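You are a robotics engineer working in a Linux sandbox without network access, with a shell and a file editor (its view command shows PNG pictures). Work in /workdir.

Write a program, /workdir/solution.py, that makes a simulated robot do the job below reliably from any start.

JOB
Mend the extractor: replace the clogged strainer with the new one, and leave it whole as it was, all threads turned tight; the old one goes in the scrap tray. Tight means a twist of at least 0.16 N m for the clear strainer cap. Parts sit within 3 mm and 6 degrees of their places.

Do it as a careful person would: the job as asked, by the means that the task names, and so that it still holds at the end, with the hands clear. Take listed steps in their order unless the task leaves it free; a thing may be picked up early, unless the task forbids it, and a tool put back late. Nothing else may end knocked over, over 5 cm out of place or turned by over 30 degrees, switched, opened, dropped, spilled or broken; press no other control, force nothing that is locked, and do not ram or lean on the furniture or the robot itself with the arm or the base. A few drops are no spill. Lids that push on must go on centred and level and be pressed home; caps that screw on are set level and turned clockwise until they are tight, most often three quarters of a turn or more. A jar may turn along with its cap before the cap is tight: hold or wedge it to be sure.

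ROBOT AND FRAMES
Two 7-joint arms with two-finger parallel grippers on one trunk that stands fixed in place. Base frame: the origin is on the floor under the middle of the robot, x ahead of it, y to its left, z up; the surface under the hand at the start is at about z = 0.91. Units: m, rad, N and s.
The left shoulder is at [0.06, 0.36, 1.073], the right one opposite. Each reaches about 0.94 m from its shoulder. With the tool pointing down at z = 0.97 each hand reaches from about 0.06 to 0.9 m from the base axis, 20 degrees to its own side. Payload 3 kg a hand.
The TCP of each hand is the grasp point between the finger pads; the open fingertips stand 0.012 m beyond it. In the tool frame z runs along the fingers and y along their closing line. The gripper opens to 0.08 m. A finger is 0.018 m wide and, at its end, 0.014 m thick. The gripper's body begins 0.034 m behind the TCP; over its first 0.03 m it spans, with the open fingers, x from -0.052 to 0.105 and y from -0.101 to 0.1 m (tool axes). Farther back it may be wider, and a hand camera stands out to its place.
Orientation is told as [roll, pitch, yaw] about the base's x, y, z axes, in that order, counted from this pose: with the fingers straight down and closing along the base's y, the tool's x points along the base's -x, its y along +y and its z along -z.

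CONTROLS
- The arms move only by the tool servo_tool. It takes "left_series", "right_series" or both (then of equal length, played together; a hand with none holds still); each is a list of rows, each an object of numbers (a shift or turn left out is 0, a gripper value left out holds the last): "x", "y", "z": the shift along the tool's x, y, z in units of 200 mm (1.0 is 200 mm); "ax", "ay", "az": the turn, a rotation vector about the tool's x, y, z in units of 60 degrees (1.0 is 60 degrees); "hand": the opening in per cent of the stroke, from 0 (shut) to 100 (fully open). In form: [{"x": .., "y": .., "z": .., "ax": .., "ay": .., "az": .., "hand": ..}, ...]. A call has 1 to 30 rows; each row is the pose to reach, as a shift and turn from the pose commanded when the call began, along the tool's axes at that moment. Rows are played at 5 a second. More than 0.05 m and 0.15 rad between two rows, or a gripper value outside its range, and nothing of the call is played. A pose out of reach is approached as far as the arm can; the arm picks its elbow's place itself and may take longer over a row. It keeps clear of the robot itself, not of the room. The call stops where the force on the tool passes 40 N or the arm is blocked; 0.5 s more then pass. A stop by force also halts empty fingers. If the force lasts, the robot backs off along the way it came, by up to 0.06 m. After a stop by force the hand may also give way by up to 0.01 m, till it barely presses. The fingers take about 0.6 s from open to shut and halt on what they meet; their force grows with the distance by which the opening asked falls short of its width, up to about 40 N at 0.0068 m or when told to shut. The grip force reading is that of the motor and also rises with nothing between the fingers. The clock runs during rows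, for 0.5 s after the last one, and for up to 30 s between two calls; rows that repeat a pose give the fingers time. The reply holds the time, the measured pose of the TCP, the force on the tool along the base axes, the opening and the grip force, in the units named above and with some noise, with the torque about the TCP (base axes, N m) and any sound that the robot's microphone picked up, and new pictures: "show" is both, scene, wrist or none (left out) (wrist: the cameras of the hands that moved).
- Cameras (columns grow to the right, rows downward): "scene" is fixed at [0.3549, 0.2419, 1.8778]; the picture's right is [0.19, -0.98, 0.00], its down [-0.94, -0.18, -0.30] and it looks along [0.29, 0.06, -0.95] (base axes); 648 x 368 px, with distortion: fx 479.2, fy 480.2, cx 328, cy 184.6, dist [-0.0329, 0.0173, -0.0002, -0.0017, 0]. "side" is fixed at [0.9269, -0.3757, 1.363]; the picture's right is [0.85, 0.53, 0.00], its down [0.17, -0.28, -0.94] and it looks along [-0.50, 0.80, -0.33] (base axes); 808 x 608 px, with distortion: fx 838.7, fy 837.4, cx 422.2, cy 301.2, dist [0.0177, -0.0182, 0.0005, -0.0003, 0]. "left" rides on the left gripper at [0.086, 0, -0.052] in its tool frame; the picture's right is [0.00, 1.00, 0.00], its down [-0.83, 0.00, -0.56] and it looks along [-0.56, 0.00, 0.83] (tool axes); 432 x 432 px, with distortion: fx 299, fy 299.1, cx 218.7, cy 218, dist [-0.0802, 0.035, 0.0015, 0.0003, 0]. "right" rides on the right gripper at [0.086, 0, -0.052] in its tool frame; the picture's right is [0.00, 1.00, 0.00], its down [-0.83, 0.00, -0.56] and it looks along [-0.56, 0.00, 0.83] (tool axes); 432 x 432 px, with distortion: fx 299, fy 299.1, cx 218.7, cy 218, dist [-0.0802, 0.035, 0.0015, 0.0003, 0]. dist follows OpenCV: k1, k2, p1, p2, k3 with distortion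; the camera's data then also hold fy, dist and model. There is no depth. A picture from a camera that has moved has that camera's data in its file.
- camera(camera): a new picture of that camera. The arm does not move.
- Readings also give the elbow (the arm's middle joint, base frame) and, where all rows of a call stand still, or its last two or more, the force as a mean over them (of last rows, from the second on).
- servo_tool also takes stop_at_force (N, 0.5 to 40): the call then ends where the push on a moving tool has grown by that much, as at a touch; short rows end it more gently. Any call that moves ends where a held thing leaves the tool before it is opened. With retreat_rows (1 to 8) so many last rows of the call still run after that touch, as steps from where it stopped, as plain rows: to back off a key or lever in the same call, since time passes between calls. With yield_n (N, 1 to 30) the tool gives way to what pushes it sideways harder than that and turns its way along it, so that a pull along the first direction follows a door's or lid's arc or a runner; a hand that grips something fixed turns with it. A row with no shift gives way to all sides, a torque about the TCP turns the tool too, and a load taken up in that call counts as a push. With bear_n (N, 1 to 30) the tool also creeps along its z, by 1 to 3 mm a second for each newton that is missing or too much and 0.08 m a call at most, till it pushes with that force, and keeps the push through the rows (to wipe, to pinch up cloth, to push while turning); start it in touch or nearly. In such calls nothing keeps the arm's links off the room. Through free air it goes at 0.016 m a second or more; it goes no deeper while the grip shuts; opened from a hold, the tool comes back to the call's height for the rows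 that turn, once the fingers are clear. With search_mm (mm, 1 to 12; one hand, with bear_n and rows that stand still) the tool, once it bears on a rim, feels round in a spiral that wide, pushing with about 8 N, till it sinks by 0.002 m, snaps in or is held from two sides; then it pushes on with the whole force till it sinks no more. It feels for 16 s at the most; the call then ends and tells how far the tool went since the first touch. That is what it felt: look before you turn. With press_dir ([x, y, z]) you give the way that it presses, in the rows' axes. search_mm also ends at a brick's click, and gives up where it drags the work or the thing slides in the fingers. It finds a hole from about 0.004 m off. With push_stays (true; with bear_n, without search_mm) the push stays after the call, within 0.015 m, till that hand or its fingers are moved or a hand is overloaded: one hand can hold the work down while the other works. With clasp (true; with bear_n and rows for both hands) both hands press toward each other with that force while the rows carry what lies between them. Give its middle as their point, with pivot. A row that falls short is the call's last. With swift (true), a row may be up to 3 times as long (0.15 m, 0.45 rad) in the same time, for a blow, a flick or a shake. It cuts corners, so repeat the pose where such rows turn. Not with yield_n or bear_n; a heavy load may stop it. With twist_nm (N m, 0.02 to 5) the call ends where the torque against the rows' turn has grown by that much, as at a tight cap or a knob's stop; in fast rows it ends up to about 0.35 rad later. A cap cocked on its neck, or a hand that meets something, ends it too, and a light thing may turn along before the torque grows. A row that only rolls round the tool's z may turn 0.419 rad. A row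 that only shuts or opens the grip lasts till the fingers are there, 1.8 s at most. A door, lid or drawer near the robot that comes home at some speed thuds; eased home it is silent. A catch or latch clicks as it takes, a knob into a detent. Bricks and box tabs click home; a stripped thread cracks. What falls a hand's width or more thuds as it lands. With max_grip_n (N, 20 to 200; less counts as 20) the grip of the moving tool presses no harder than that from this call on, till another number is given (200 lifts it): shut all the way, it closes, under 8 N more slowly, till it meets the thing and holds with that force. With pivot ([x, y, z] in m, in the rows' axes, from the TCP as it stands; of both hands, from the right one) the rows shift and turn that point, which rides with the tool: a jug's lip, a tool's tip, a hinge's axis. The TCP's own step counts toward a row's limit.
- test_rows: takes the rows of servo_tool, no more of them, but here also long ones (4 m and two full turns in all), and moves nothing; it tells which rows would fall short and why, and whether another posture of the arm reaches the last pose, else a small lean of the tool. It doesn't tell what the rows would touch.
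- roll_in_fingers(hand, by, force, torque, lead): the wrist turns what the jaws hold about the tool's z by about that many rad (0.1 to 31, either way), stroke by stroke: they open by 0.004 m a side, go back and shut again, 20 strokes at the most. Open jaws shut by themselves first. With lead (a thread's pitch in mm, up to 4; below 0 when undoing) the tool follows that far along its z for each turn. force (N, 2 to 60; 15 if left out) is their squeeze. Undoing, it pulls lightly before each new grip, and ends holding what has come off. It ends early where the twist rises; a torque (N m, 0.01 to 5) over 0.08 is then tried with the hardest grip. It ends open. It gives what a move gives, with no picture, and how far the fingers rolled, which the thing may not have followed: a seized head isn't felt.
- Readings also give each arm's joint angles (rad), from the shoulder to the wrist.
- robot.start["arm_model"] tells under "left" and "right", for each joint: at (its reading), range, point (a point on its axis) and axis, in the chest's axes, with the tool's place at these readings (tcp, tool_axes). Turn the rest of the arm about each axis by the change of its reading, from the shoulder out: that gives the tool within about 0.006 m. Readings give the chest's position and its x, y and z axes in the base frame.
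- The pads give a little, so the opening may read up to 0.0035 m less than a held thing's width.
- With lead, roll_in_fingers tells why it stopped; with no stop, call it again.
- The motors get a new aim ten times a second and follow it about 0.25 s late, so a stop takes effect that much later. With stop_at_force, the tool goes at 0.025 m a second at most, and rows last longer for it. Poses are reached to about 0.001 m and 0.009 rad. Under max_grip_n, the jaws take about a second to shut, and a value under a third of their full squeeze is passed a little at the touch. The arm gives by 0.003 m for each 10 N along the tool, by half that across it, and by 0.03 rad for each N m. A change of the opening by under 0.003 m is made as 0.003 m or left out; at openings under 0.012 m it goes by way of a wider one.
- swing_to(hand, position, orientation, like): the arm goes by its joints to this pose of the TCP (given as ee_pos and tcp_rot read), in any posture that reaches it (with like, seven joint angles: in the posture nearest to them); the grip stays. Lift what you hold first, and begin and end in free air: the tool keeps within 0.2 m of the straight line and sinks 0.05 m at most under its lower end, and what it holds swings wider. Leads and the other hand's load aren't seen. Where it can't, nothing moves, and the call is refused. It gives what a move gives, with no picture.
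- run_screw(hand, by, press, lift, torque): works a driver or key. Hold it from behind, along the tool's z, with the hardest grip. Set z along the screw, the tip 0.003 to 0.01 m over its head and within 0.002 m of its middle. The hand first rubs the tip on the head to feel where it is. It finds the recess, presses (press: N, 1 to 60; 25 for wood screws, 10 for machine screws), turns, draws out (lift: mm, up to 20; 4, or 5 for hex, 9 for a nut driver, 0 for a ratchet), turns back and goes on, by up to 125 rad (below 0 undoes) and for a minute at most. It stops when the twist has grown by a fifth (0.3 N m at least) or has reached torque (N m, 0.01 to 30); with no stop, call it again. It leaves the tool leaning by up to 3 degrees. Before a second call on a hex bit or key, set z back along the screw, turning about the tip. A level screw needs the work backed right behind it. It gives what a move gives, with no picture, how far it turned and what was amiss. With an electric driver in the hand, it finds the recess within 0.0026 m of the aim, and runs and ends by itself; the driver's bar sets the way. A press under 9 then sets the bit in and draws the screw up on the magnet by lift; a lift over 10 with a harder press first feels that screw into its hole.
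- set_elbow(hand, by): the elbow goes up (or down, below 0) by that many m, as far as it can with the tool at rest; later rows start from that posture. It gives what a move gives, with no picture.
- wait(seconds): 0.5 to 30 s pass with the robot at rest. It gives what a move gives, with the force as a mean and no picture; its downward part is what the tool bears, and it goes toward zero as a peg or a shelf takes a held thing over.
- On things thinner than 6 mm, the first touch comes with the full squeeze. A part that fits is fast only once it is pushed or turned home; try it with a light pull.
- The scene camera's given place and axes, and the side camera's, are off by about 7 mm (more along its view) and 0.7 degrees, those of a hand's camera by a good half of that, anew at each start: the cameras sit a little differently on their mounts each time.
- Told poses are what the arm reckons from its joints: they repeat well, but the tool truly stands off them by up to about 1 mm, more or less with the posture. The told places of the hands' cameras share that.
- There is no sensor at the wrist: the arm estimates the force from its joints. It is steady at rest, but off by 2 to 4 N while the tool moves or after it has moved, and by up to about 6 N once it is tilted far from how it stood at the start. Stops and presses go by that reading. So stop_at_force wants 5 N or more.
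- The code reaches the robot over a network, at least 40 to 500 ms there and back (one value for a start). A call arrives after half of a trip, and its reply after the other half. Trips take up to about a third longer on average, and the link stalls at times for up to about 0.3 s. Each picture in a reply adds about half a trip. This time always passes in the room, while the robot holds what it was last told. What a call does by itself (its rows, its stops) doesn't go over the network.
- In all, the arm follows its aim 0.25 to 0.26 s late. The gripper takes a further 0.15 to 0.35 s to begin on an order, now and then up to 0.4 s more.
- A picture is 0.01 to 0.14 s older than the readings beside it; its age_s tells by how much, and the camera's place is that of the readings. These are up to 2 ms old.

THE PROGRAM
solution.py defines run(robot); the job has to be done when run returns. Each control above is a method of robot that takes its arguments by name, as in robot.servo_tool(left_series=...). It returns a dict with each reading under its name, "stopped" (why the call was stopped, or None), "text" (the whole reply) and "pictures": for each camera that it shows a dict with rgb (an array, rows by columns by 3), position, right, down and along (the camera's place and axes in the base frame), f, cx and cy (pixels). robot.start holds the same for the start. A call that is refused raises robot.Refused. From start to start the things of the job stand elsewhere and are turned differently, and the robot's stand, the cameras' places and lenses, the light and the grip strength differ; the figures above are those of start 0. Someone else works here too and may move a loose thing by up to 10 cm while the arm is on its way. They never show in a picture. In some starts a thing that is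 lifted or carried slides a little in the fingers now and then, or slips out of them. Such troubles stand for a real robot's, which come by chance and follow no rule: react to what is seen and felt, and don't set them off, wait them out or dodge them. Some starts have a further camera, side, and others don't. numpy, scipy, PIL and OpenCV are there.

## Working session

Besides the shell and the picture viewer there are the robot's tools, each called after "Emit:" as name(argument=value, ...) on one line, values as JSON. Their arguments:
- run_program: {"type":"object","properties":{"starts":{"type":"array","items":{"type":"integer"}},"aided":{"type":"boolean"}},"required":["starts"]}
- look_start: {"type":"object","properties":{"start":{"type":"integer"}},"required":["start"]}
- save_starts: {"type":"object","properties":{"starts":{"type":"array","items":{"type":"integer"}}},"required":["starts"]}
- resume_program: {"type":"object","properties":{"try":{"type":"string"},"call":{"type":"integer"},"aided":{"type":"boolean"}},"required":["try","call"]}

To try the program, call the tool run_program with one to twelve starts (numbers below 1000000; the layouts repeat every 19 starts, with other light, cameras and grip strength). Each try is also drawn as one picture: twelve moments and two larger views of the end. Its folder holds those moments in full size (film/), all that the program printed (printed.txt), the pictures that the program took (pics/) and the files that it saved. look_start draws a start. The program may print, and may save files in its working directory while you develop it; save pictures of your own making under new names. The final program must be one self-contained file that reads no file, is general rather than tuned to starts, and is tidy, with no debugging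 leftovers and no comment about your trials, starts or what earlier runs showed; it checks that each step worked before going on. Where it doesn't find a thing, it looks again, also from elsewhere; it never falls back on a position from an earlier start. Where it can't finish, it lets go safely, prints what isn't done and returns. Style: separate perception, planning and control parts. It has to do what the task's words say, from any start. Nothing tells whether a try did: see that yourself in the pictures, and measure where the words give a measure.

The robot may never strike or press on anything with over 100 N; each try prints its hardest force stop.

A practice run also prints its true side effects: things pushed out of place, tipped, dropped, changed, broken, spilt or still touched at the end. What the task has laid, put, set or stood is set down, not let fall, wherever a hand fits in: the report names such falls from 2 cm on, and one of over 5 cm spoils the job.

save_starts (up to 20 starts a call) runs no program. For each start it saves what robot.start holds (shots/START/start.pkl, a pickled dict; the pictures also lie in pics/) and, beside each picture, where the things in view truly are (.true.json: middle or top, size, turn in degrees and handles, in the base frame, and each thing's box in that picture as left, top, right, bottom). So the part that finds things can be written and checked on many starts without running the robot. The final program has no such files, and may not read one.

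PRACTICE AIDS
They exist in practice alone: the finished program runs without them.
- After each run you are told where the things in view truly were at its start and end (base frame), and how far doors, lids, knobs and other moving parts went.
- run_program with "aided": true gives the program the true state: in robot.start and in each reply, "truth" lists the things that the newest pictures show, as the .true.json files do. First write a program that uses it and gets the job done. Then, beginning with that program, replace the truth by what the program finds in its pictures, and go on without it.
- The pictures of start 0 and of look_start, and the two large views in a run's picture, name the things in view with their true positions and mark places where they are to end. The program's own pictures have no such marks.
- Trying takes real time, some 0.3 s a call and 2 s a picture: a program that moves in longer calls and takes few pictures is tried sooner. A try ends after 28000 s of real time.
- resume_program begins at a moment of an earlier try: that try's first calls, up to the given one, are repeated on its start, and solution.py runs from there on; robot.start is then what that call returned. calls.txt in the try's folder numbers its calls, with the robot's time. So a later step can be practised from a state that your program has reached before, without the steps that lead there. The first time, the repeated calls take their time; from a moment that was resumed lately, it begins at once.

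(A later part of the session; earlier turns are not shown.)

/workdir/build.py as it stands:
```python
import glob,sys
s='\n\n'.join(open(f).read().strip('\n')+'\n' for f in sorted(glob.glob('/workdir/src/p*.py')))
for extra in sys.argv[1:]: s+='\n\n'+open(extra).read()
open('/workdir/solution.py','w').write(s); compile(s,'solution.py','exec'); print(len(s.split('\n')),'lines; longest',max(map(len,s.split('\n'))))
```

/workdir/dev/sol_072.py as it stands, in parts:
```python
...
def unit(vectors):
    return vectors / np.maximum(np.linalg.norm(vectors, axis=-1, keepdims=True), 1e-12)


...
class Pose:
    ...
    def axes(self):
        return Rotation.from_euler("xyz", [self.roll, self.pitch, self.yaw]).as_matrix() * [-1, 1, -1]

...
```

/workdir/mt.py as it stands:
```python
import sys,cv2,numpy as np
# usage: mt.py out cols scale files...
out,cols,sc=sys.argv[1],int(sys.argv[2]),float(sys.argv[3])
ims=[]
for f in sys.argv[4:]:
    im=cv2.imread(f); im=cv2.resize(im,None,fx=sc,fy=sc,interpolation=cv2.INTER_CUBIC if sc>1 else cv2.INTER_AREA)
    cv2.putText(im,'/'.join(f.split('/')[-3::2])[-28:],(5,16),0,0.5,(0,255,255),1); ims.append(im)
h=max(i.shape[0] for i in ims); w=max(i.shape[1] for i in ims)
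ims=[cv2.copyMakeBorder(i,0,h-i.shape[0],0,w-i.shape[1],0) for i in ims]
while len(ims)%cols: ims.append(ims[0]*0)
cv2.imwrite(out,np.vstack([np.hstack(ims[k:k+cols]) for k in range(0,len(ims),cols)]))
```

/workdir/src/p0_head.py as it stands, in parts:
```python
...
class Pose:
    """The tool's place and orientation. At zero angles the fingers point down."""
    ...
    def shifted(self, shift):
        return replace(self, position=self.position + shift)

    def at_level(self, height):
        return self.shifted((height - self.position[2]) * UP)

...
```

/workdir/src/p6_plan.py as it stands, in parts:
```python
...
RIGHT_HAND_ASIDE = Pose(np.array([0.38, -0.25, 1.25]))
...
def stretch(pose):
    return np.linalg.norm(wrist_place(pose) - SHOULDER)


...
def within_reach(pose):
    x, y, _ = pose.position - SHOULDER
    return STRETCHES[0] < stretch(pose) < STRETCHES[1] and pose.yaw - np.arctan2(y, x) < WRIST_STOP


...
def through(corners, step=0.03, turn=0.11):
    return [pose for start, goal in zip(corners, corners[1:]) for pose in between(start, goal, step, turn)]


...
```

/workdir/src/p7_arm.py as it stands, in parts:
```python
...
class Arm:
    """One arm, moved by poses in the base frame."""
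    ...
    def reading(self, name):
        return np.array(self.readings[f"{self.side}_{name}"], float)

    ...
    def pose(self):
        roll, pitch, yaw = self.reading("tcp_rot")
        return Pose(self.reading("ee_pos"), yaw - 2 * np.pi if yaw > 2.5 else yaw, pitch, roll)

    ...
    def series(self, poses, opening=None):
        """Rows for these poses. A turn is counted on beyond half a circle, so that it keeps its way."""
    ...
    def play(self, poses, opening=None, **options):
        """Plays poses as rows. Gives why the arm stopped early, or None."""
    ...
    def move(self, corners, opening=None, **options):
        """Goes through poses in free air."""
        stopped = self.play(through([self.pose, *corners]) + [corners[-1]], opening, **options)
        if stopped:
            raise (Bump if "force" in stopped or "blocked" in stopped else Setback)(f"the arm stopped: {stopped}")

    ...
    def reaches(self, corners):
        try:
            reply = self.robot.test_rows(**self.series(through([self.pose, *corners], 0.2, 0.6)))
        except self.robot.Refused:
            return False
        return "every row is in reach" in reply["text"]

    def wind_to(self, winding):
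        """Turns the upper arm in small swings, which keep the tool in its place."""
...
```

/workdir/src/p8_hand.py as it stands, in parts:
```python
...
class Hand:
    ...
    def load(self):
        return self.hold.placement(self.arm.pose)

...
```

```bash
cd /workdir; python3 - <<'E'
import glob,json,numpy as np
for f in sorted(glob.glob('runs/072_start554/pics/*_left.json'))[-32:]:
    d=json.load(open(f)); print(f[-13:], np.round(d['position'],3))
E
sed -n 165,260p runs/072_start554/calls.txt | awk '{printf "%s:%s:%s ", $1,$2,$4}'
```

```text
161_left.json [0.616 0.112 1.081]
163_left.json [0.615 0.112 1.039]
170_left.json [0.615 0.112 1.006]
178_left.json [0.695 0.375 1.142]
180_left.json [0.694 0.375 1.117]
187_left.json [0.694 0.375 1.137]
190_left.json [0.556 0.385 1.07 ]
192_left.json [0.556 0.384 1.028]
199_left.json [0.555 0.384 0.995]
206_left.json [0.771 0.306 1.149]
208_left.json [0.772 0.306 1.122]
222_left.json [0.763 0.309 1.167]
224_left.json [0.762 0.3   1.126]
231_left.json [0.76  0.295 1.095]
235_left.json [0.556 0.262 1.298]
238_left.json [0.767 0.492 1.176]
242_left.json [0.666 0.347 1.176]
245_left.json [0.764 0.23  1.144]
252_left.json [0.779 0.478 1.161]
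254_left.json [0.78  0.478 1.12 ]
261_left.json [0.557 0.261 1.299]
265_left.json [0.769 0.504 1.176]
268_left.json [0.671 0.358 1.177]
271_left.json [0.766 0.242 1.142]
276_left.json [0.732 0.466 1.162]
278_left.json [0.731 0.463 1.12 ]
284_left.json [0.732 0.464 1.087]
301_left.json [0.772 0.306 1.148]
304_left.json [0.772 0.305 1.122]
370_left.json [0.771 0.504 1.186]
373_left.json [0.671 0.358 1.186]
376_left.json [0.767 0.242 1.153]
165:344.1:camera 166:346.3:servo_tool 167:347.8:servo_tool 168:350.0:servo_tool 169:351.9:servo_tool 170:362.8:servo_tool 171:363.1:camera 172:367.4:servo_tool 173:367.8:camera 174:369.9:servo_tool 175:371.2:servo_tool 176:375.0:servo_tool 177:376.5:servo_tool 178:380.5:servo_tool 179:386.4:servo_tool 180:388.7:wait 181:391.0:servo_tool 182:392.4:servo_tool 183:393.2:test_rows 184:396.9:servo_tool 185:400.5:servo_tool 186:400.9:camera 187:403.4:servo_tool 188:403.7:camera 189:405.3:servo_tool 190:406.6:servo_tool 191:410.8:servo_tool 192:412.1:servo_tool 193:413.4:servo_tool 194:413.7:camera 195:416.4:wait 196:417.0:test_rows 197:421.9:servo_tool 198:422.2:camera 199:423.1:test_rows 200:427.6:servo_tool 201:428.0:camera 202:428.6:test_rows 203:433.6:servo_tool 204:434.0:camera 205:434.5:test_rows 206:438.6:servo_tool 207:438.9:camera 208:451.8:test_rows 209:453.0:servo_tool 210:454.7:swing_to 211:459.2:servo_tool 212:463.2:servo_tool 213:463.6:camera 214:465.7:servo_tool 215:466.1:camera 216:467.6:servo_tool 217:468.8:servo_tool 218:474.0:servo_tool 219:476.3:wait 220:476.9:test_rows 221:482.4:servo_tool 222:482.7:camera 223:483.4:test_rows 224:487.9:servo_tool 225:488.2:camera 226:488.8:test_rows 227:493.8:servo_tool 228:494.2:camera 229:494.7:test_rows 230:498.8:servo_tool 231:499.1:camera 232:510.8:test_rows 233:515.0:servo_tool 234:518.5:servo_tool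 235:518.9:camera 236:521.0:servo_tool 237:521.4:camera 238:522.9:servo_tool 239:524.1:servo_tool 240:528.6:servo_tool 241:529.8:servo_tool 242:531.1:servo_tool 243:531.5:camera 244:534.1:servo_tool 245:535.6:servo_tool 246:536.8:servo_tool 247:537.9:servo_tool 248:540.1:servo_tool 249:541.8:servo_tool 250:543.0:servo_tool 251:544.3:servo_tool 252:546.6:servo_tool 253:548.1:servo_tool 254:553.9:servo_tool 255:555.2:servo_tool 256:557.4:servo_tool 257:559.3:servo_tool 258:562.3:servo_tool 259:562.7:camera 260:566.6:servo_tool 
```

```bash
cd /workdir; P=runs/072_start554/pics; python3 mt.py v/a.png 4 0.9 $P/206_left.png $P/208_left.png $P/222_left.png $P/224_left.png $P/231_left.png $P/238_left.png $P/242_left.png $P/245_left.png $P/254_left.png $P/278_left.png $P/284_left.png $P/304_left.png; ls runs/072_start554/film
```

```text
00_0s.png
01_23s.png
02_62s.png
03_86s.png
04_120s.png
05_150s.png
06_219s.png
07_284s.png
08_363s.png
09_459s.png
10_638s.png
11_740s.png
```

View /workdir/v/a.png

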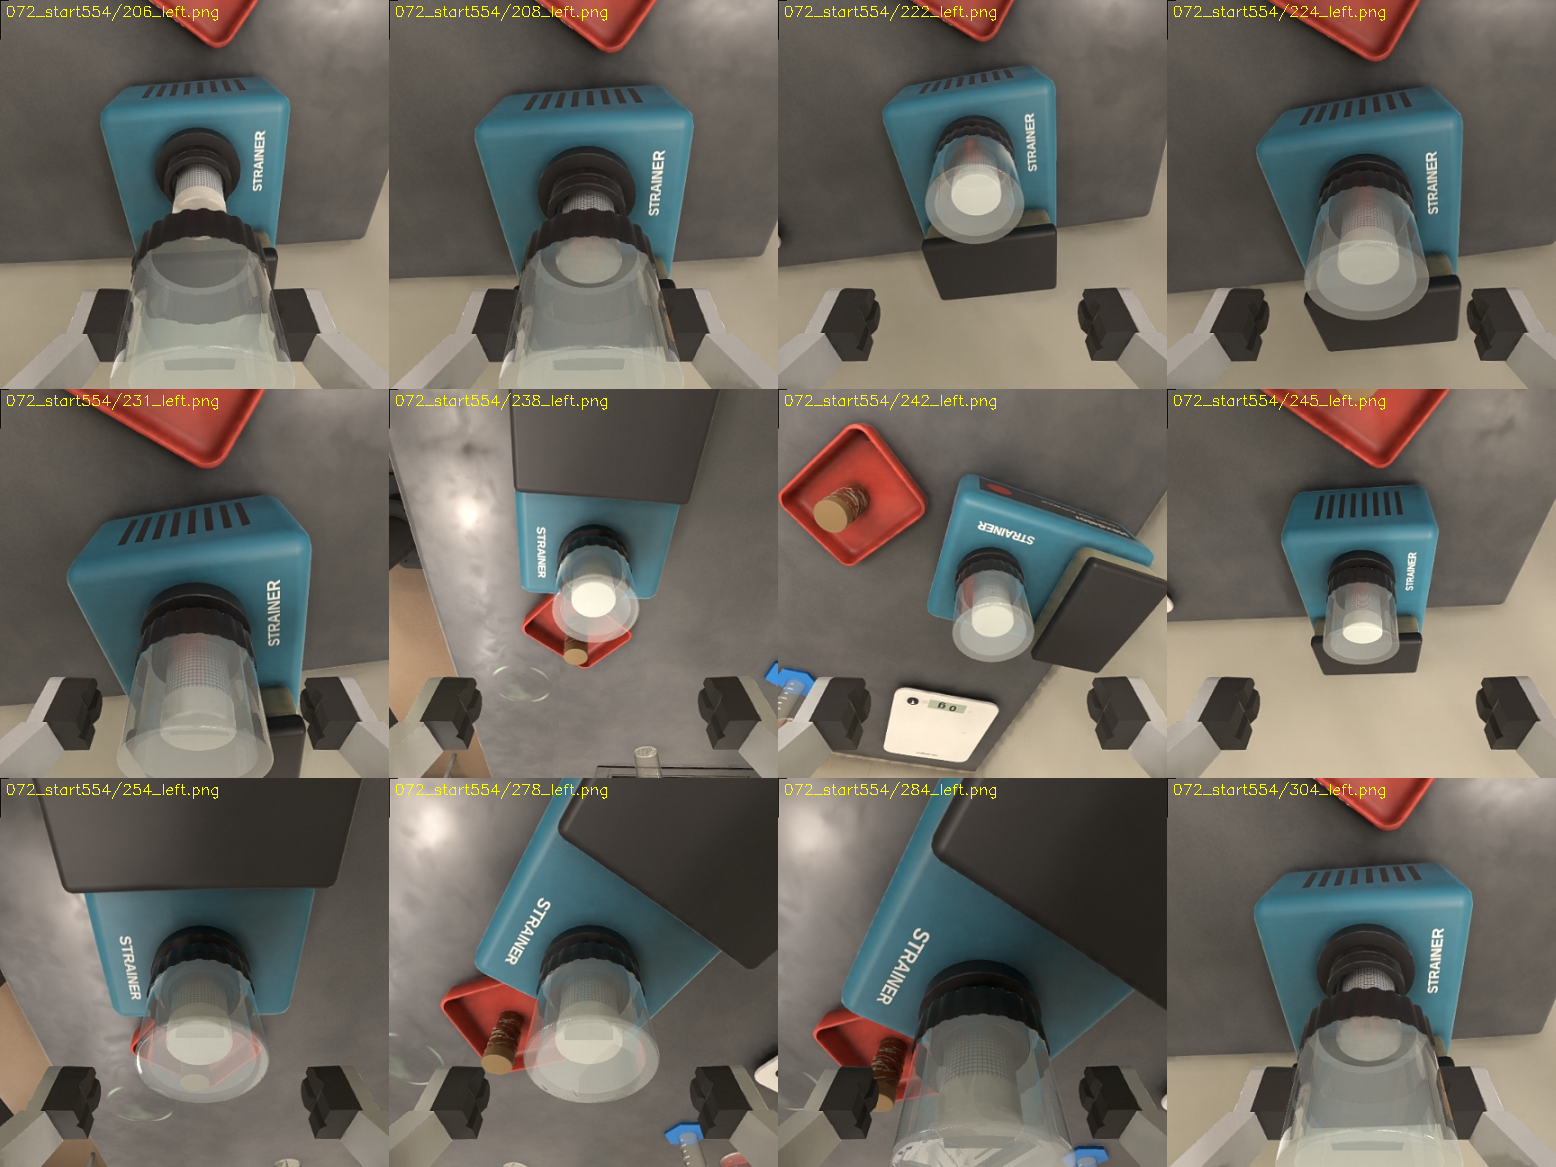

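```bash
cd /workdir; cat > solution.py <<'E'
def run(robot):
    print(robot.start["text"][:1200])
E
```

```text
(no output)
```

Emit:
resume_program(try="072_start554", call=218)

```text
start 554: the program ran to its end; ended at 474 s after 0 calls; force stops 0; side effects: none; picture: runs/073_start554/film.png
truly, at the start (base frame, m): strainer middle [0.701, 0.129, 0.938], turned -168.0 degrees; clear strainer cap middle [0.78, 0.392, 1.02], turned -90.0 degrees; clogged strainer middle [0.78, 0.392, 1.013], turned -90.0 degrees; scrap top [0.772, 0.262, 0.914], turned 141.0 degrees
truly, at the end (base frame, m): strainer middle [0.778, 0.391, 1.013], turned -169.0 degrees; clear strainer cap middle [0.779, 0.391, 1.027], turned 164.0 degrees; clogged strainer middle [0.771, 0.259, 0.942], turned -85.0 degrees; scrap top [0.772, 0.262, 0.914], turned 141.0 degrees; extractor middle [0.78, 0.434, 0.964], turned -90.0 degrees; scrap tray middle [0.772, 0.262, 0.922], turned 141.0 degrees; kitchen scale tare button middle [1.064, 0.365, 0.929], slid to -0.0 (shut 0.0, open 0.002); top wide drawer middle [0.822, 0.225, 0.752], slid to 0.0 (shut 0.0, open 0.42); medium measuring cylinder middle [1.1, 0.18, 1.01], turned -90.0 degrees; kitchen scale middle [1.15, 0.42, 0.919], turned -90.0 degrees
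truly, parts that move: kitchen scale tare button slides from 0 (shut) to 2 (open) mm: -0 at the start, -0 to -0 on the way, -0 at the end; top wide drawer slides from 0 (shut) to 420 (open) mm: 0 at the start, 0 to 0 on the way, 0 at the end; middle wide drawer slides from 0 (shut) to 420 (open) mm: 0 at the start, 0 to 0 on the way, 0 at the end
clock: 474.0
left_ee_pos: [0.7788, 0.3884, 1.0398]
left_tcp_rot: [0.0, 0.003, -1.601]
left_contact_force: [-0.1, 1.5, -2.2]
left_ft_torque: [-0.01, -0.03, -0.09]
left_gripper_width: 0.074
left_grasp_force: 0.1
left_joint angles: [-0.543, 0.696, 0.731, 1.309, -0.463, 1.306, -1.41]
left_elbow: [0.3021, 0.4418, 1.276]
right_ee_pos: [0.3796, -0.2496, 1.2502]
right_tcp_rot: [0.0, -0.002, 0.0]
right_contact_force: [-0.7, 0.6, -1.1]
right_ft_torque: [-0.08, -0.1, 0.09]
right_gripper_width: 0.0799
right_grasp_force: 0.0
right_joint angles: [0.517, -0.684, -0.124, 2.238, -0.079, 1.583, 0.421]
right_elbow: [-0.053, -0.4361, 1.37]
left joints allow a turn about the tool's z of: [2.443, -3.665]
the left forearm leant on something, up to 41 N
chest position: [0.0, 0.0002, 1.073]
chest axes: [[1.0, 0.0, 0.0], [0.0, 1.0, -0.0002], [0.0, 0.0002, 1.0]]
hardest press of base, trunk or arm so far: 40 N
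stops so far: 1
stopped in row 18 (left hand): the arm was blocked (forearm on something outside); the commanded pose is now the measured one
```

```bash
cd /workdir; cp dev/sol_072.py solution.py
python3 - <<'E'
import pickle,glob
f=sorted(glob.glob('shots/*/start.pkl'))[0]; d=pickle.load(open(f,'rb'))
print(f); print({k:v for k,v in d.items() if k not in('pictures','arm_model','text','truth')})
import pprint; pprint.pprint(d['arm_model']['left'],width=160)
E
ls dev | tr '\n' ' '
```

```text
shots/0/start.pkl
{'stopped': None, 'clock': 0.0, 'left_ee_pos': [0.3502, 0.479, 1.2016], 'left_tcp_rot': [-0.002, 0.0, 0.0], 'left_contact_force': [0.0, 0.0, 0.0], 'left_ft_torque': [0.0, 0.0, 0.0], 'left_gripper_width': 0.08, 'left_grasp_force': 0.0, 'left_joint angles': [-0.232, -0.785, -0.11, 2.426, -0.077, 1.499, -0.304], 'left_elbow': [-0.1029, 0.331, 1.3539], 'right_ee_pos': [0.4849, 0.0148, 1.2258], 'right_tcp_rot': [0.0, 0.0, 0.0], 'right_contact_force': [0.0, 0.0, 0.0], 'right_ft_torque': [0.0, 0.0, 0.0], 'right_gripper_width': 0.08, 'right_grasp_force': 0.0, 'right_joint angles': [0.637, 0.019, 0.087, 1.648, -0.002, 1.475, 0.724], 'right_elbow': [0.1271, -0.3021, 1.3869], 'chest position': [0.0001, -0.0, 1.073], 'chest axes': [[1.0, -0.0002, 0.0], [0.0002, 1.0, 0.0], [0.0, 0.0, 1.0]]}
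{'at': [-0.23178, -0.78557, -0.10926, 2.42601, -0.07662, 1.49941, -0.30369],
 'axis': [[0.0, 0.0, -1.0],
          [-0.2297, 0.9733, 0.0],
          [0.6884, 0.1624, -0.707],
          [-0.3033, 0.9498, -0.0771],
          [-0.9518, -0.2981, 0.0722],
          [-0.2989, 0.9543, -0.0007],
          [0.0006, 0.0009, 1.0]],
 'point': [[0.06, 0.36, 0.0],
           [0.06, 0.36, 0.0],
           [-0.1575, 0.3087, 0.2234],
           [-0.1032, 0.3307, 0.2814],
           [0.2661, 0.4531, 0.3357],
           [0.2661, 0.4531, 0.3357],
           [0.35, 0.4793, 0.2286]],
 'range': [[-2.86234, 2.86234], [-1.72788, 1.72788], [-2.86234, 2.86234], [0.10472, 3.03687], [-2.86234, 2.86234], [-0.57596, 3.12414], [-3.64774, 2.07694]],
 'slides': [False, False, False, False, False, False, False],
 'tcp': [0.3499, 0.4792, 0.1286],
 'tool_axes': [[-1.0, 0.0002, 0.0006], [0.0002, 1.0, -0.0009], [-0.0006, -0.0009, -1.0]]}
aid1.py base.py cal1.pkl cal1.py cal2.pkl cal2.py cal3.pkl cal3.py cam.py cases.pkl common.py cover.npy crops.py dims.py drop1.py e1.py e2.py e3.py e4.py e5.py ed.py lg.sh pos.py show.py sol_016.py sol_035.py sol_040.py sol_045.py sol_051.py sol_063_trace.py sol_072.py t_504.py t_538.py t_620.py t_cases.py t_cover.py t_held.py t_lay.py t_local.py t_misc.py t_near.py t_onward.py t_opts.py t_sag.py t_scene.py t_search.py t_sim.py t_sim2.py t_sim3.py t_spot.py t_swing.py t_teal.py t_teal2.py t_teal3.py t_vp.py teal3.pkl trace.py troub.py x_cases.py x_cling.py x_drop.py x_drop1.py x_e.py x_elb.py x_moved.py x_par.py x_probe.py x_reach.py x_res.py x_res318.py x_res411.py x_res504.py x_stress.py x_stress2.py x_strip.py x_stuck.py x_tight.py 
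```

```bash
cd /workdir; cat > dev/x_drift.py <<'E'
import pickle
def run(robot):
    arm, other = Arm(robot, 'left'), Arm(robot, 'right'); other.move([RIGHT_HAND_ASIDE])
    rec = []; rng = np.random.default_rng(1)
    def go(goal, **k):
        poses = through([arm.pose, goal]) + [goal]
        for rows in np.array_split(np.arange(len(poses)), int(np.ceil(len(poses) / 9))):
            p0, q0 = arm.pose, arm.reading('joint angles')
            ps = [poses[i] for i in rows]
            s = arm.play(ps, **k)
            rec.append(dict(p0=vars(p0), q0=q0, rows=[vars(p) for p in ps], q1=arm.reading('joint angles'), e=arm.reading('elbow'), p1=vars(arm.pose), s=s))
            if s or arm.reading('elbow')[1] > 0.5 or arm.reading('elbow')[1] < 0.12: return False
        return True
    def fix():
        for _ in range(2): arm.wind_to(0.0)
    print(robot.test_rows(**arm.series([arm.pose.shifted([0.02, 0, 0])]))['text'])
    for x, y in ((0.78, 0.39), (0.68, 0.39), (0.55, 0.3), (0.43, 0.45), (0.33, 0.42)):
        for yaw in (0, 1.5, -1.6, 0):
            if not go(Pose(np.array([x, y, 1.13]), yaw)): fix()
    n = 0
    while n < 40:
        goal = Pose(np.array([rng.uniform(.3, .8), rng.uniform(.12, .45), rng.uniform(1.14, 1.26)]), rng.uniform(-2.1, 1.5), rng.uniform(-.5, .4))
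        if not within_reach(goal) or stretch(goal) < .23 or not arm.reaches([goal]): continue
        n += 1
        if not go(goal) or abs(arm.winding) > 0.9: fix()
    pickle.dump((rec, robot.start['arm_model']['left']), open('drift.pkl', 'wb'))
    print(len(rec), [r['s'] for r in rec if r['s']])
E
python3 build.py dev/x_drift.py
```

```text
1908 lines; longest 156
```

Emit:
run_program(starts=[12], aided=true)

```text
start 12: the program ran to its end; ended at 260 s after 169 calls; force stops 0; side effects: none; picture: runs/074_start12/film.png
truly, at the start (base frame, m): strainer middle [0.309, 0.481, 0.938], turned 180.0 degrees; clear strainer cap middle [0.43, 0.492, 1.02], turned -90.0 degrees; clogged strainer middle [0.43, 0.492, 1.013], turned -90.0 degrees; scrap top [0.311, 0.337, 0.914], turned -158.0 degrees; extractor middle [0.43, 0.535, 0.964], turned -90.0 degrees; dirty beaker middle [0.58, 0.01, 0.946], turned -30.0 degrees; scrap tray middle [0.311, 0.337, 0.922], turned -158.0 degrees
truly, at the end (base frame, m): strainer middle [0.309, 0.481, 0.938], turned 180.0 degrees; clear strainer cap middle [0.43, 0.492, 1.02], turned -90.0 degrees; clogged strainer middle [0.43, 0.492, 1.013], turned -90.0 degrees; scrap top [0.311, 0.337, 0.914], turned -158.0 degrees; extractor middle [0.43, 0.535, 0.964], turned -90.0 degrees; scrap tray middle [0.311, 0.337, 0.922], turned -158.0 degrees
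truly, parts that move: kitchen scale tare button slides from 0 (shut) to 2 (open) mm: -0 at the start, -0 to -0 on the way, -0 at the end
every row is in reach
127 []
```

```bash
cd /workdir; cp dev/sol_072.py solution.py; cat > dev/t_drift.py <<'E'
import pickle,sys,numpy as np
sys.path.insert(0,'/workdir/dev')
from scipy.spatial.transform import Rotation as Ro
import sol_072 as S
np.set_printoptions(precision=3,suppress=True,linewidth=200)
rec,M=pickle.load(open('/workdir/runs/074_start12/drift.pkl','rb'))
AT,AX,PT=(np.array(M[k]) for k in('at','axis','point')); AX=S.unit(AX); CH=np.array([0,0,1.073])
def fk(q):
    R=np.eye(3);t=CH.copy();ax=[];pt=[]
    for a,p,d in zip(AX,PT,q-AT):
        ax.append(R@a);pt.append(R@p+t)
        r=Ro.from_rotvec(a*d).as_matrix(); t=t+R@(p-r@p); R=R@r
    return R@M['tcp']+t,R@np.array(M['tool_axes']).T,np.array(ax),np.array(pt)
def jac(q):
    p,R,ax,pt=fk(q); return p,R,np.vstack([np.cross(ax,p-pt).T,ax.T])
def follow(q,poses,W=np.ones(7)):
    for P in poses:
        for _ in range(2):
            p,R,J=jac(q); e=np.r_[P.position-p,Ro.from_matrix(P.axes@R.T).as_rotvec()]
            q=q+W*np.linalg.lstsq(J*W,e,rcond=None)[0]
    return q
if __name__=='__main__':
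    err=[]
    for r in rec:
        poses=[S.Pose(**d) for d in r['rows']]
        q=follow(r['q0'],poses); p,R,ax,pt=fk(r['q1'])
        err.append(np.r_[q-r['q1'],fk(q)[3][3][1]-r['e'][1]])
        if len(err)<48: print(np.round(poses[-1].position,2),'%5.2f'%poses[-1].yaw,'dq',r['q1']-r['q0'],'err',(q-r['q1'])[[0,2]],'ey %.3f %.3f'%(r['e'][1],err[-1][-1]), 'fk %.4f'%np.linalg.norm(p-r['p1']['position']))
    err=np.array(err); print('rms',np.sqrt((err**2).mean(0)),'max',np.abs(err).max(0))
E
python3 dev/t_drift.py
```

```text
[0.63 0.44 1.2 ]  0.00 dq [ 0.091  0.522  0.117 -0.299  0.036 -0.222  0.201] err [-0.009  0.009] ey 0.373 0.000 fk 0.0008
[0.78 0.39 1.13]  0.00 dq [ 0.087  0.546  0.029 -0.609 -0.035  0.063  0.11 ] err [-0.003  0.008] ey 0.375 0.000 fk 0.0013
[0.78 0.39 1.13]  0.86 dq [ 0.081  0.    -0.122 -0.002  0.067 -0.002  0.827] err [-0.003  0.003] ey 0.366 0.000 fk 0.0009
[0.78 0.39 1.13]  1.50 dq [ 0.059  0.005 -0.092 -0.005  0.05   0.009  0.623] err [-0.002  0.002] ey 0.359 0.000 fk 0.0008
[0.78 0.39 1.13]  0.65 dq [-0.075 -0.003  0.118  0.004 -0.066 -0.005 -0.827] err [-0.002  0.001] ey 0.368 0.000 fk 0.0006
[0.78 0.39 1.13] -0.21 dq [-0.075  0.     0.116  0.    -0.065  0.    -0.827] err [-0.003  0.003] ey 0.376 0.001 fk 0.0005
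[0.78 0.39 1.13] -0.96 dq [-0.068  0.005  0.104 -0.004 -0.05   0.007 -0.726] err [-0.     0.002] ey 0.384 0.000 fk 0.0004
[0.78 0.39 1.13] -1.60 dq [-0.054  0.002  0.086  0.012 -0.051 -0.012 -0.613] err [-0.001  0.003] ey 0.391 -0.000 fk 0.0007
[0.78 0.39 1.13] -0.74 dq [ 0.08  -0.004 -0.126 -0.008  0.066  0.007  0.829] err [-0.002  0.005] ey 0.381 0.000 fk 0.0014
[0.78 0.39 1.13]  0.00 dq [ 0.066 -0.005 -0.105  0.     0.06   0.     0.707] err [-0.001  0.003] ey 0.374 -0.001 fk 0.0011
[0.68 0.39 1.13]  0.00 dq [-0.017 -0.391  0.     0.583  0.017 -0.194 -0.012] err [-0.003  0.003] ey 0.369 -0.000 fk 0.0005
[0.68 0.39 1.13]  0.86 dq [ 0.056  0.    -0.061  0.001  0.009 -0.004  0.853] err [-0.002  0.002] ey 0.366 0.000 fk 0.0010
[0.68 0.39 1.13]  1.50 dq [ 0.042  0.005 -0.047 -0.005  0.014  0.004  0.634] err [-0.003  0.003] ey 0.364 0.000 fk 0.0002
[0.68 0.39 1.13]  0.64 dq [-0.054  0.     0.058 -0.002 -0.012  0.002 -0.85 ] err [-0.     0.002] ey 0.367 -0.000 fk 0.0010
[0.68 0.39 1.13] -0.21 dq [-0.051 -0.008  0.057  0.014 -0.014 -0.013 -0.842] err [-0.002  0.003] ey 0.369 0.000 fk 0.0006
[0.68 0.39 1.13] -0.96 dq [-0.045  0.01   0.051 -0.017 -0.011  0.018 -0.741] err [-0.002  0.001] ey 0.372 -0.000 fk 0.0006
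[0.68 0.39 1.13] -1.60 dq [-0.041 -0.007  0.044  0.012 -0.005 -0.011 -0.636] err [-0.001  0.001] ey 0.373 0.001 fk 0.0006
[0.68 0.39 1.13] -0.75 dq [ 0.056  0.    -0.063  0.     0.014 -0.001  0.845] err [-0.002  0.004] ey 0.371 -0.000 fk 0.0007
[0.68 0.39 1.13]  0.00 dq [ 0.049 -0.002 -0.051  0.002  0.007 -0.002  0.733] err [-0.001  0.   ] ey 0.368 0.000 fk 0.0006
[0.55 0.3  1.13]  0.00 dq [ 0.082 -0.387  0.077  0.464  0.026 -0.073  0.161] err [-0.001  0.   ] ey 0.351 -0.000 fk 0.0004
[0.55 0.3  1.13]  0.86 dq [-0.068  0.     0.063  0.     0.014  0.003  0.839] err [-0.002  0.001] ey 0.347 -0.000 fk 0.0007
[0.55 0.3  1.13]  1.50 dq [-0.052 -0.009  0.047  0.007  0.021 -0.01   0.63 ] err [-0.002  0.002] ey 0.344 -0.000 fk 0.0007
[0.55 0.3  1.13]  0.65 dq [ 0.073  0.007 -0.07  -0.007 -0.016  0.012 -0.846] err [-0.001  0.002] ey 0.348 0.000 fk 0.0006
[0.55 0.3  1.13] -0.21 dq [ 0.073  0.    -0.066  0.002 -0.015 -0.004 -0.843] err [-0.002  0.002] ey 0.353 -0.001 fk 0.0004
[0.55 0.3  1.13] -0.96 dq [ 0.062  0.    -0.054  0.002 -0.023 -0.003 -0.728] err [-0.001 -0.002] ey 0.356 -0.000 fk 0.0010
[0.55 0.3  1.13] -1.60 dq [ 0.052  0.002 -0.051 -0.002 -0.005  0.003 -0.63 ] err [ 0.    -0.001] ey 0.359 0.000 fk 0.0002
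[0.55 0.3  1.13] -0.74 dq [-0.068  0.     0.063  0.     0.015 -0.001  0.836] err [-0.001  0.001] ey 0.355 0.000 fk 0.0005
[0.55 0.3  1.13]  0.00 dq [-0.06  -0.005  0.056  0.005  0.011 -0.007  0.735] err [-0.001  0.001] ey 0.352 -0.000 fk 0.0007
[0.43 0.45 1.13]  0.00 dq [-0.179 -0.355 -0.163  0.318 -0.058  0.041 -0.307] err [ 0.049 -0.042] ey 0.349 0.009 fk 0.0002
[0.43 0.45 1.13]  0.86 dq [-0.17   0.002  0.145 -0.002  0.081  0.     0.78 ] err [-0.003  0.002] ey 0.322 -0.001 fk 0.0003
[0.43 0.45 1.13]  1.50 dq [-0.129 -0.01   0.11  -0.002  0.061  0.007  0.591] err [-0.002  0.   ] ey 0.301 -0.000 fk 0.0005
[0.43 0.45 1.13]  0.65 dq [ 0.18   0.01  -0.153  0.002 -0.086 -0.007 -0.782] err [-0.006  0.005] ey 0.330 -0.001 fk 0.0004
[0.43 0.45 1.13] -0.21 dq [ 0.176 -0.005 -0.152 -0.002 -0.082  0.004 -0.781] err [-0.004  0.005] ey 0.359 -0.001 fk 0.0007
[0.43 0.45 1.13] -0.96 dq [ 0.154 -0.017 -0.129  0.005 -0.077 -0.002 -0.678] err [-0.001  0.001] ey 0.385 -0.000 fk 0.0005
[0.43 0.45 1.13] -1.60 dq [ 0.133 -0.016 -0.112 -0.012 -0.066  0.03  -0.574] err [0.001 0.   ] ey 0.409 0.000 fk 0.0002
[0.43 0.45 1.13] -0.74 dq [-0.177  0.028  0.147  0.005  0.093 -0.021  0.77 ] err [-0.     0.001] ey 0.378 -0.001 fk 0.0003
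[0.43 0.45 1.13]  0.00 dq [-0.152  0.002  0.132  0.011  0.068 -0.016  0.679] err [-0.    -0.001] ey 0.352 -0.000 fk 0.0002
[0.33 0.42 1.13]  0.00 dq [-0.024 -0.364  0.04   0.218  0.015  0.152  0.009] err [ 0.019 -0.014] ey 0.328 0.005 fk 0.0007
[0.33 0.42 1.13]  0.86 dq [-0.234 -0.008  0.178  0.     0.143  0.007  0.71 ] err [-0.001  0.001] ey 0.268 -0.000 fk 0.0004
[0.33 0.42 1.13]  1.50 dq [-0.167 -0.032  0.123 -0.002  0.11   0.019  0.518] err [-0.007  0.006] ey 0.225 -0.002 fk 0.0007
[0.33 0.42 1.13]  0.64 dq [ 0.226  0.035 -0.17   0.004 -0.141 -0.024 -0.705] err [ 0.009 -0.007] ey 0.283 0.002 fk 0.0003
[0.33 0.42 1.13] -0.21 dq [ 0.238  0.004 -0.183 -0.002 -0.148  0.003 -0.693] err [-0.004  0.007] ey 0.345 -0.001 fk 0.0004
[0.33 0.42 1.13] -0.96 dq [ 0.207 -0.03  -0.15  -0.002 -0.133  0.018 -0.607] err [-0.  0.] ey 0.401 -0.001 fk 0.0008
[0.33 0.42 1.13] -1.60 dq [ 0.175 -0.045 -0.126 -0.005 -0.11   0.035 -0.522] err [ 0.003 -0.   ] ey 0.449 0.001 fk 0.0002
[0.33 0.42 1.13] -0.75 dq [-0.236  0.057  0.175  0.007  0.147 -0.042  0.693] err [ 0.001 -0.005] ey 0.384 0.000 fk 0.0005
[0.33 0.42 1.13]  0.00 dq [-0.206  0.016  0.152  0.004  0.132 -0.019  0.612] err [-0. -0.] ey 0.329 -0.000 fk 0.0004
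[0.45 0.43 1.14]  0.71 dq [-0.176  0.351  0.207 -0.229  0.07  -0.229  0.678] err [-0.008  0.007] ey 0.311 -0.001 fk 0.0006
rms [0.016 0.003 0.013 0.004 0.008 0.005 0.008 0.002] max [0.077 0.016 0.059 0.011 0.044 0.015 0.038 0.013]
```

```bash
cd /workdir; cat > dev/x_drift2.py <<'E'
import pickle
def run(robot):
    arm, other = Arm(robot, 'left'), Arm(robot, 'right'); other.move([RIGHT_HAND_ASIDE])
    rec = []
    def go(goal, step=0.012):
        poses = through([arm.pose, goal], step) + [goal]
        for rows in np.array_split(np.arange(len(poses)), int(np.ceil(len(poses) / 2))):
            p0, q0 = arm.pose, arm.reading('joint angles')
            ps = [poses[i] for i in rows]
            s = arm.play(ps)
            rec.append(dict(p0=vars(p0), q0=q0, rows=[vars(p) for p in ps], q1=arm.reading('joint angles'), e=arm.reading('elbow'), p1=vars(arm.pose), s=s))
            if s or arm.reading('elbow')[1] > 0.5: return False
        return True
    for xy, yaw, w in (((0.311, 0.337), 0.2, -0.1), ((0.311, 0.337), 0.2, 0.25), ((0.311, 0.337), 0.2, 0.45), ((0.311, 0.337), 0.2, 0.8), ((0.30, 0.40), -1.0, 0.5), ((0.30, 0.28), 1.0, 0.5)):
        top = Pose(np.array([*xy, 1.15]), yaw)
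        arm.move([arm.pose.at_level(1.15), top]); arm.wind_to(w + np.sign(w - arm.winding) * 0.2)
        rec.append(None)
        go(top.at_level(0.99)); go(top, 0.03)
    pickle.dump((rec, robot.start['arm_model']['left']), open('drift.pkl', 'wb'))
    print(len(rec), [r['s'] for r in rec if r and r['s']])
E
python3 build.py dev/x_drift2.py; python3 - <<'E'
import sys; sys.path.insert(0,'dev')
from t_drift import *
for r in rec:
    poses=S.through([S.Pose(**r['p0'])]+[S.Pose(**d) for d in r['rows']],0.008,0.03)
    q=follow(r['q0'],poses); e=q-r['q1']
    if abs(e[0])>0.018: print(r['q0'],'dq',r['q1']-r['q0'],'err',e[[0,2]],'%.3f'%(fk(q)[3][3][1]-r['e'][1]))
E
```

```text
1901 lines; longest 191
[ 0.017 -0.204  0.098  2.145  0.021  1.196  0.105] dq [-0.179 -0.355 -0.163  0.318 -0.058  0.041 -0.307] err [ 0.051 -0.043] 0.009
[-0.147 -0.565 -0.077  2.468 -0.045  1.232 -0.197] dq [-0.024 -0.364  0.04   0.218  0.015  0.152  0.009] err [ 0.018 -0.013] 0.005
[-0.311 -0.476  0.216  2.382 -0.054  0.883  0.421] dq [ 0.234 -0.119 -0.235  0.114  0.18  -0.105 -0.709] err [ 0.023 -0.021] 0.004
[-0.251 -0.072  0.271  1.984 -0.257  1.011  0.922] dq [-0.07  -0.476 -0.028  0.301  0.248  0.244 -0.093] err [ 0.082 -0.063] 0.013
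[-0.133 -0.372  0.319  2.054  0.415  1.656  0.946] dq [ 0.084 -0.127 -0.057  0.049 -0.247  0.053 -0.717] err [ 0.023 -0.017] 0.003
[-0.072 -0.473  0.166  2.231  0.082  1.379 -0.955] dq [-0.127 -0.569 -0.196  0.469  0.072 -0.018 -0.035] err [ 0.019 -0.013] 0.005
[-0.199 -1.042 -0.03   2.7    0.154  1.361 -0.99 ] dq [ 0.326  0.662  0.    -0.476  0.082 -0.094 -0.446] err [-0.022  0.019] -0.003
[ 0.422 -0.145 -0.48   1.831  0.003  1.375 -0.841] dq [ 0.137 -0.215  0.159  0.331 -0.008 -0.186  0.138] err [-0.025  0.017] -0.003
[ 0.23  -0.237 -0.108  1.963 -0.016  1.367 -0.236] dq [ 0.166 -0.381 -0.068  0.391 -0.054  0.    -0.591] err [-0.039  0.029] -0.007
[ 0.127 -0.096 -0.052  1.824 -0.03   1.511 -0.25 ] dq [-0.111 -0.297 -0.112  0.284 -0.038 -0.115  0.517] err [-0.055  0.045] -0.006
[ 0.379  0.131 -0.103  1.721 -0.489  1.257  1.573] dq [-0.046 -0.445 -0.175  0.441  0.238 -0.037 -0.397] err [-0.041  0.035] -0.004
[ 0.269 -0.529 -0.412  2.281 -0.171  1.384  0.902] dq [ 0.071  0.342  0.117 -0.232 -0.105 -0.286  0.014] err [ 0.027 -0.022] 0.001
[ 0.36   0.063 -0.246  1.824 -0.384  0.941  0.935] dq [ 0.116 -0.248 -0.105  0.272  0.349 -0.131 -1.026] err [-0.055  0.05 ] -0.003
[ 0.457  0.03  -0.34   1.824 -0.206  1.114  0.904] dq [-0.01  -0.597 -0.037  0.469 -0.096  0.193 -0.016] err [-0.052  0.036] -0.009
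```

Emit:
run_program(starts=[12], aided=true)

```text
start 12: the program ran to its end; ended at 99 s after 93 calls; force stops 0; side effects: none; picture: runs/075_start12/film.png
truly, at the start (base frame, m): strainer middle [0.309, 0.481, 0.938], turned 180.0 degrees; clear strainer cap middle [0.43, 0.492, 1.02], turned -90.0 degrees; clogged strainer middle [0.43, 0.492, 1.013], turned -90.0 degrees; scrap top [0.311, 0.337, 0.914], turned -158.0 degrees; extractor middle [0.43, 0.535, 0.964], turned -90.0 degrees; dirty beaker middle [0.58, 0.01, 0.946], turned -30.0 degrees; scrap tray middle [0.311, 0.337, 0.922], turned -158.0 degrees
truly, at the end (base frame, m): strainer middle [0.309, 0.481, 0.938], turned 180.0 degrees; clear strainer cap middle [0.43, 0.492, 1.02], turned -90.0 degrees; clogged strainer middle [0.43, 0.492, 1.013], turned -90.0 degrees; scrap top [0.311, 0.337, 0.914], turned -158.0 degrees; scrap tray middle [0.311, 0.337, 0.922], turned -158.0 degrees; extractor middle [0.43, 0.535, 0.964], turned -90.0 degrees; dirty beaker middle [0.58, 0.01, 0.946], turned -30.0 degrees
truly, parts that move: kitchen scale tare button slides from 0 (shut) to 2 (open) mm: -0 at the start, -0 to -0 on the way, -0 at the end
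74 []
```

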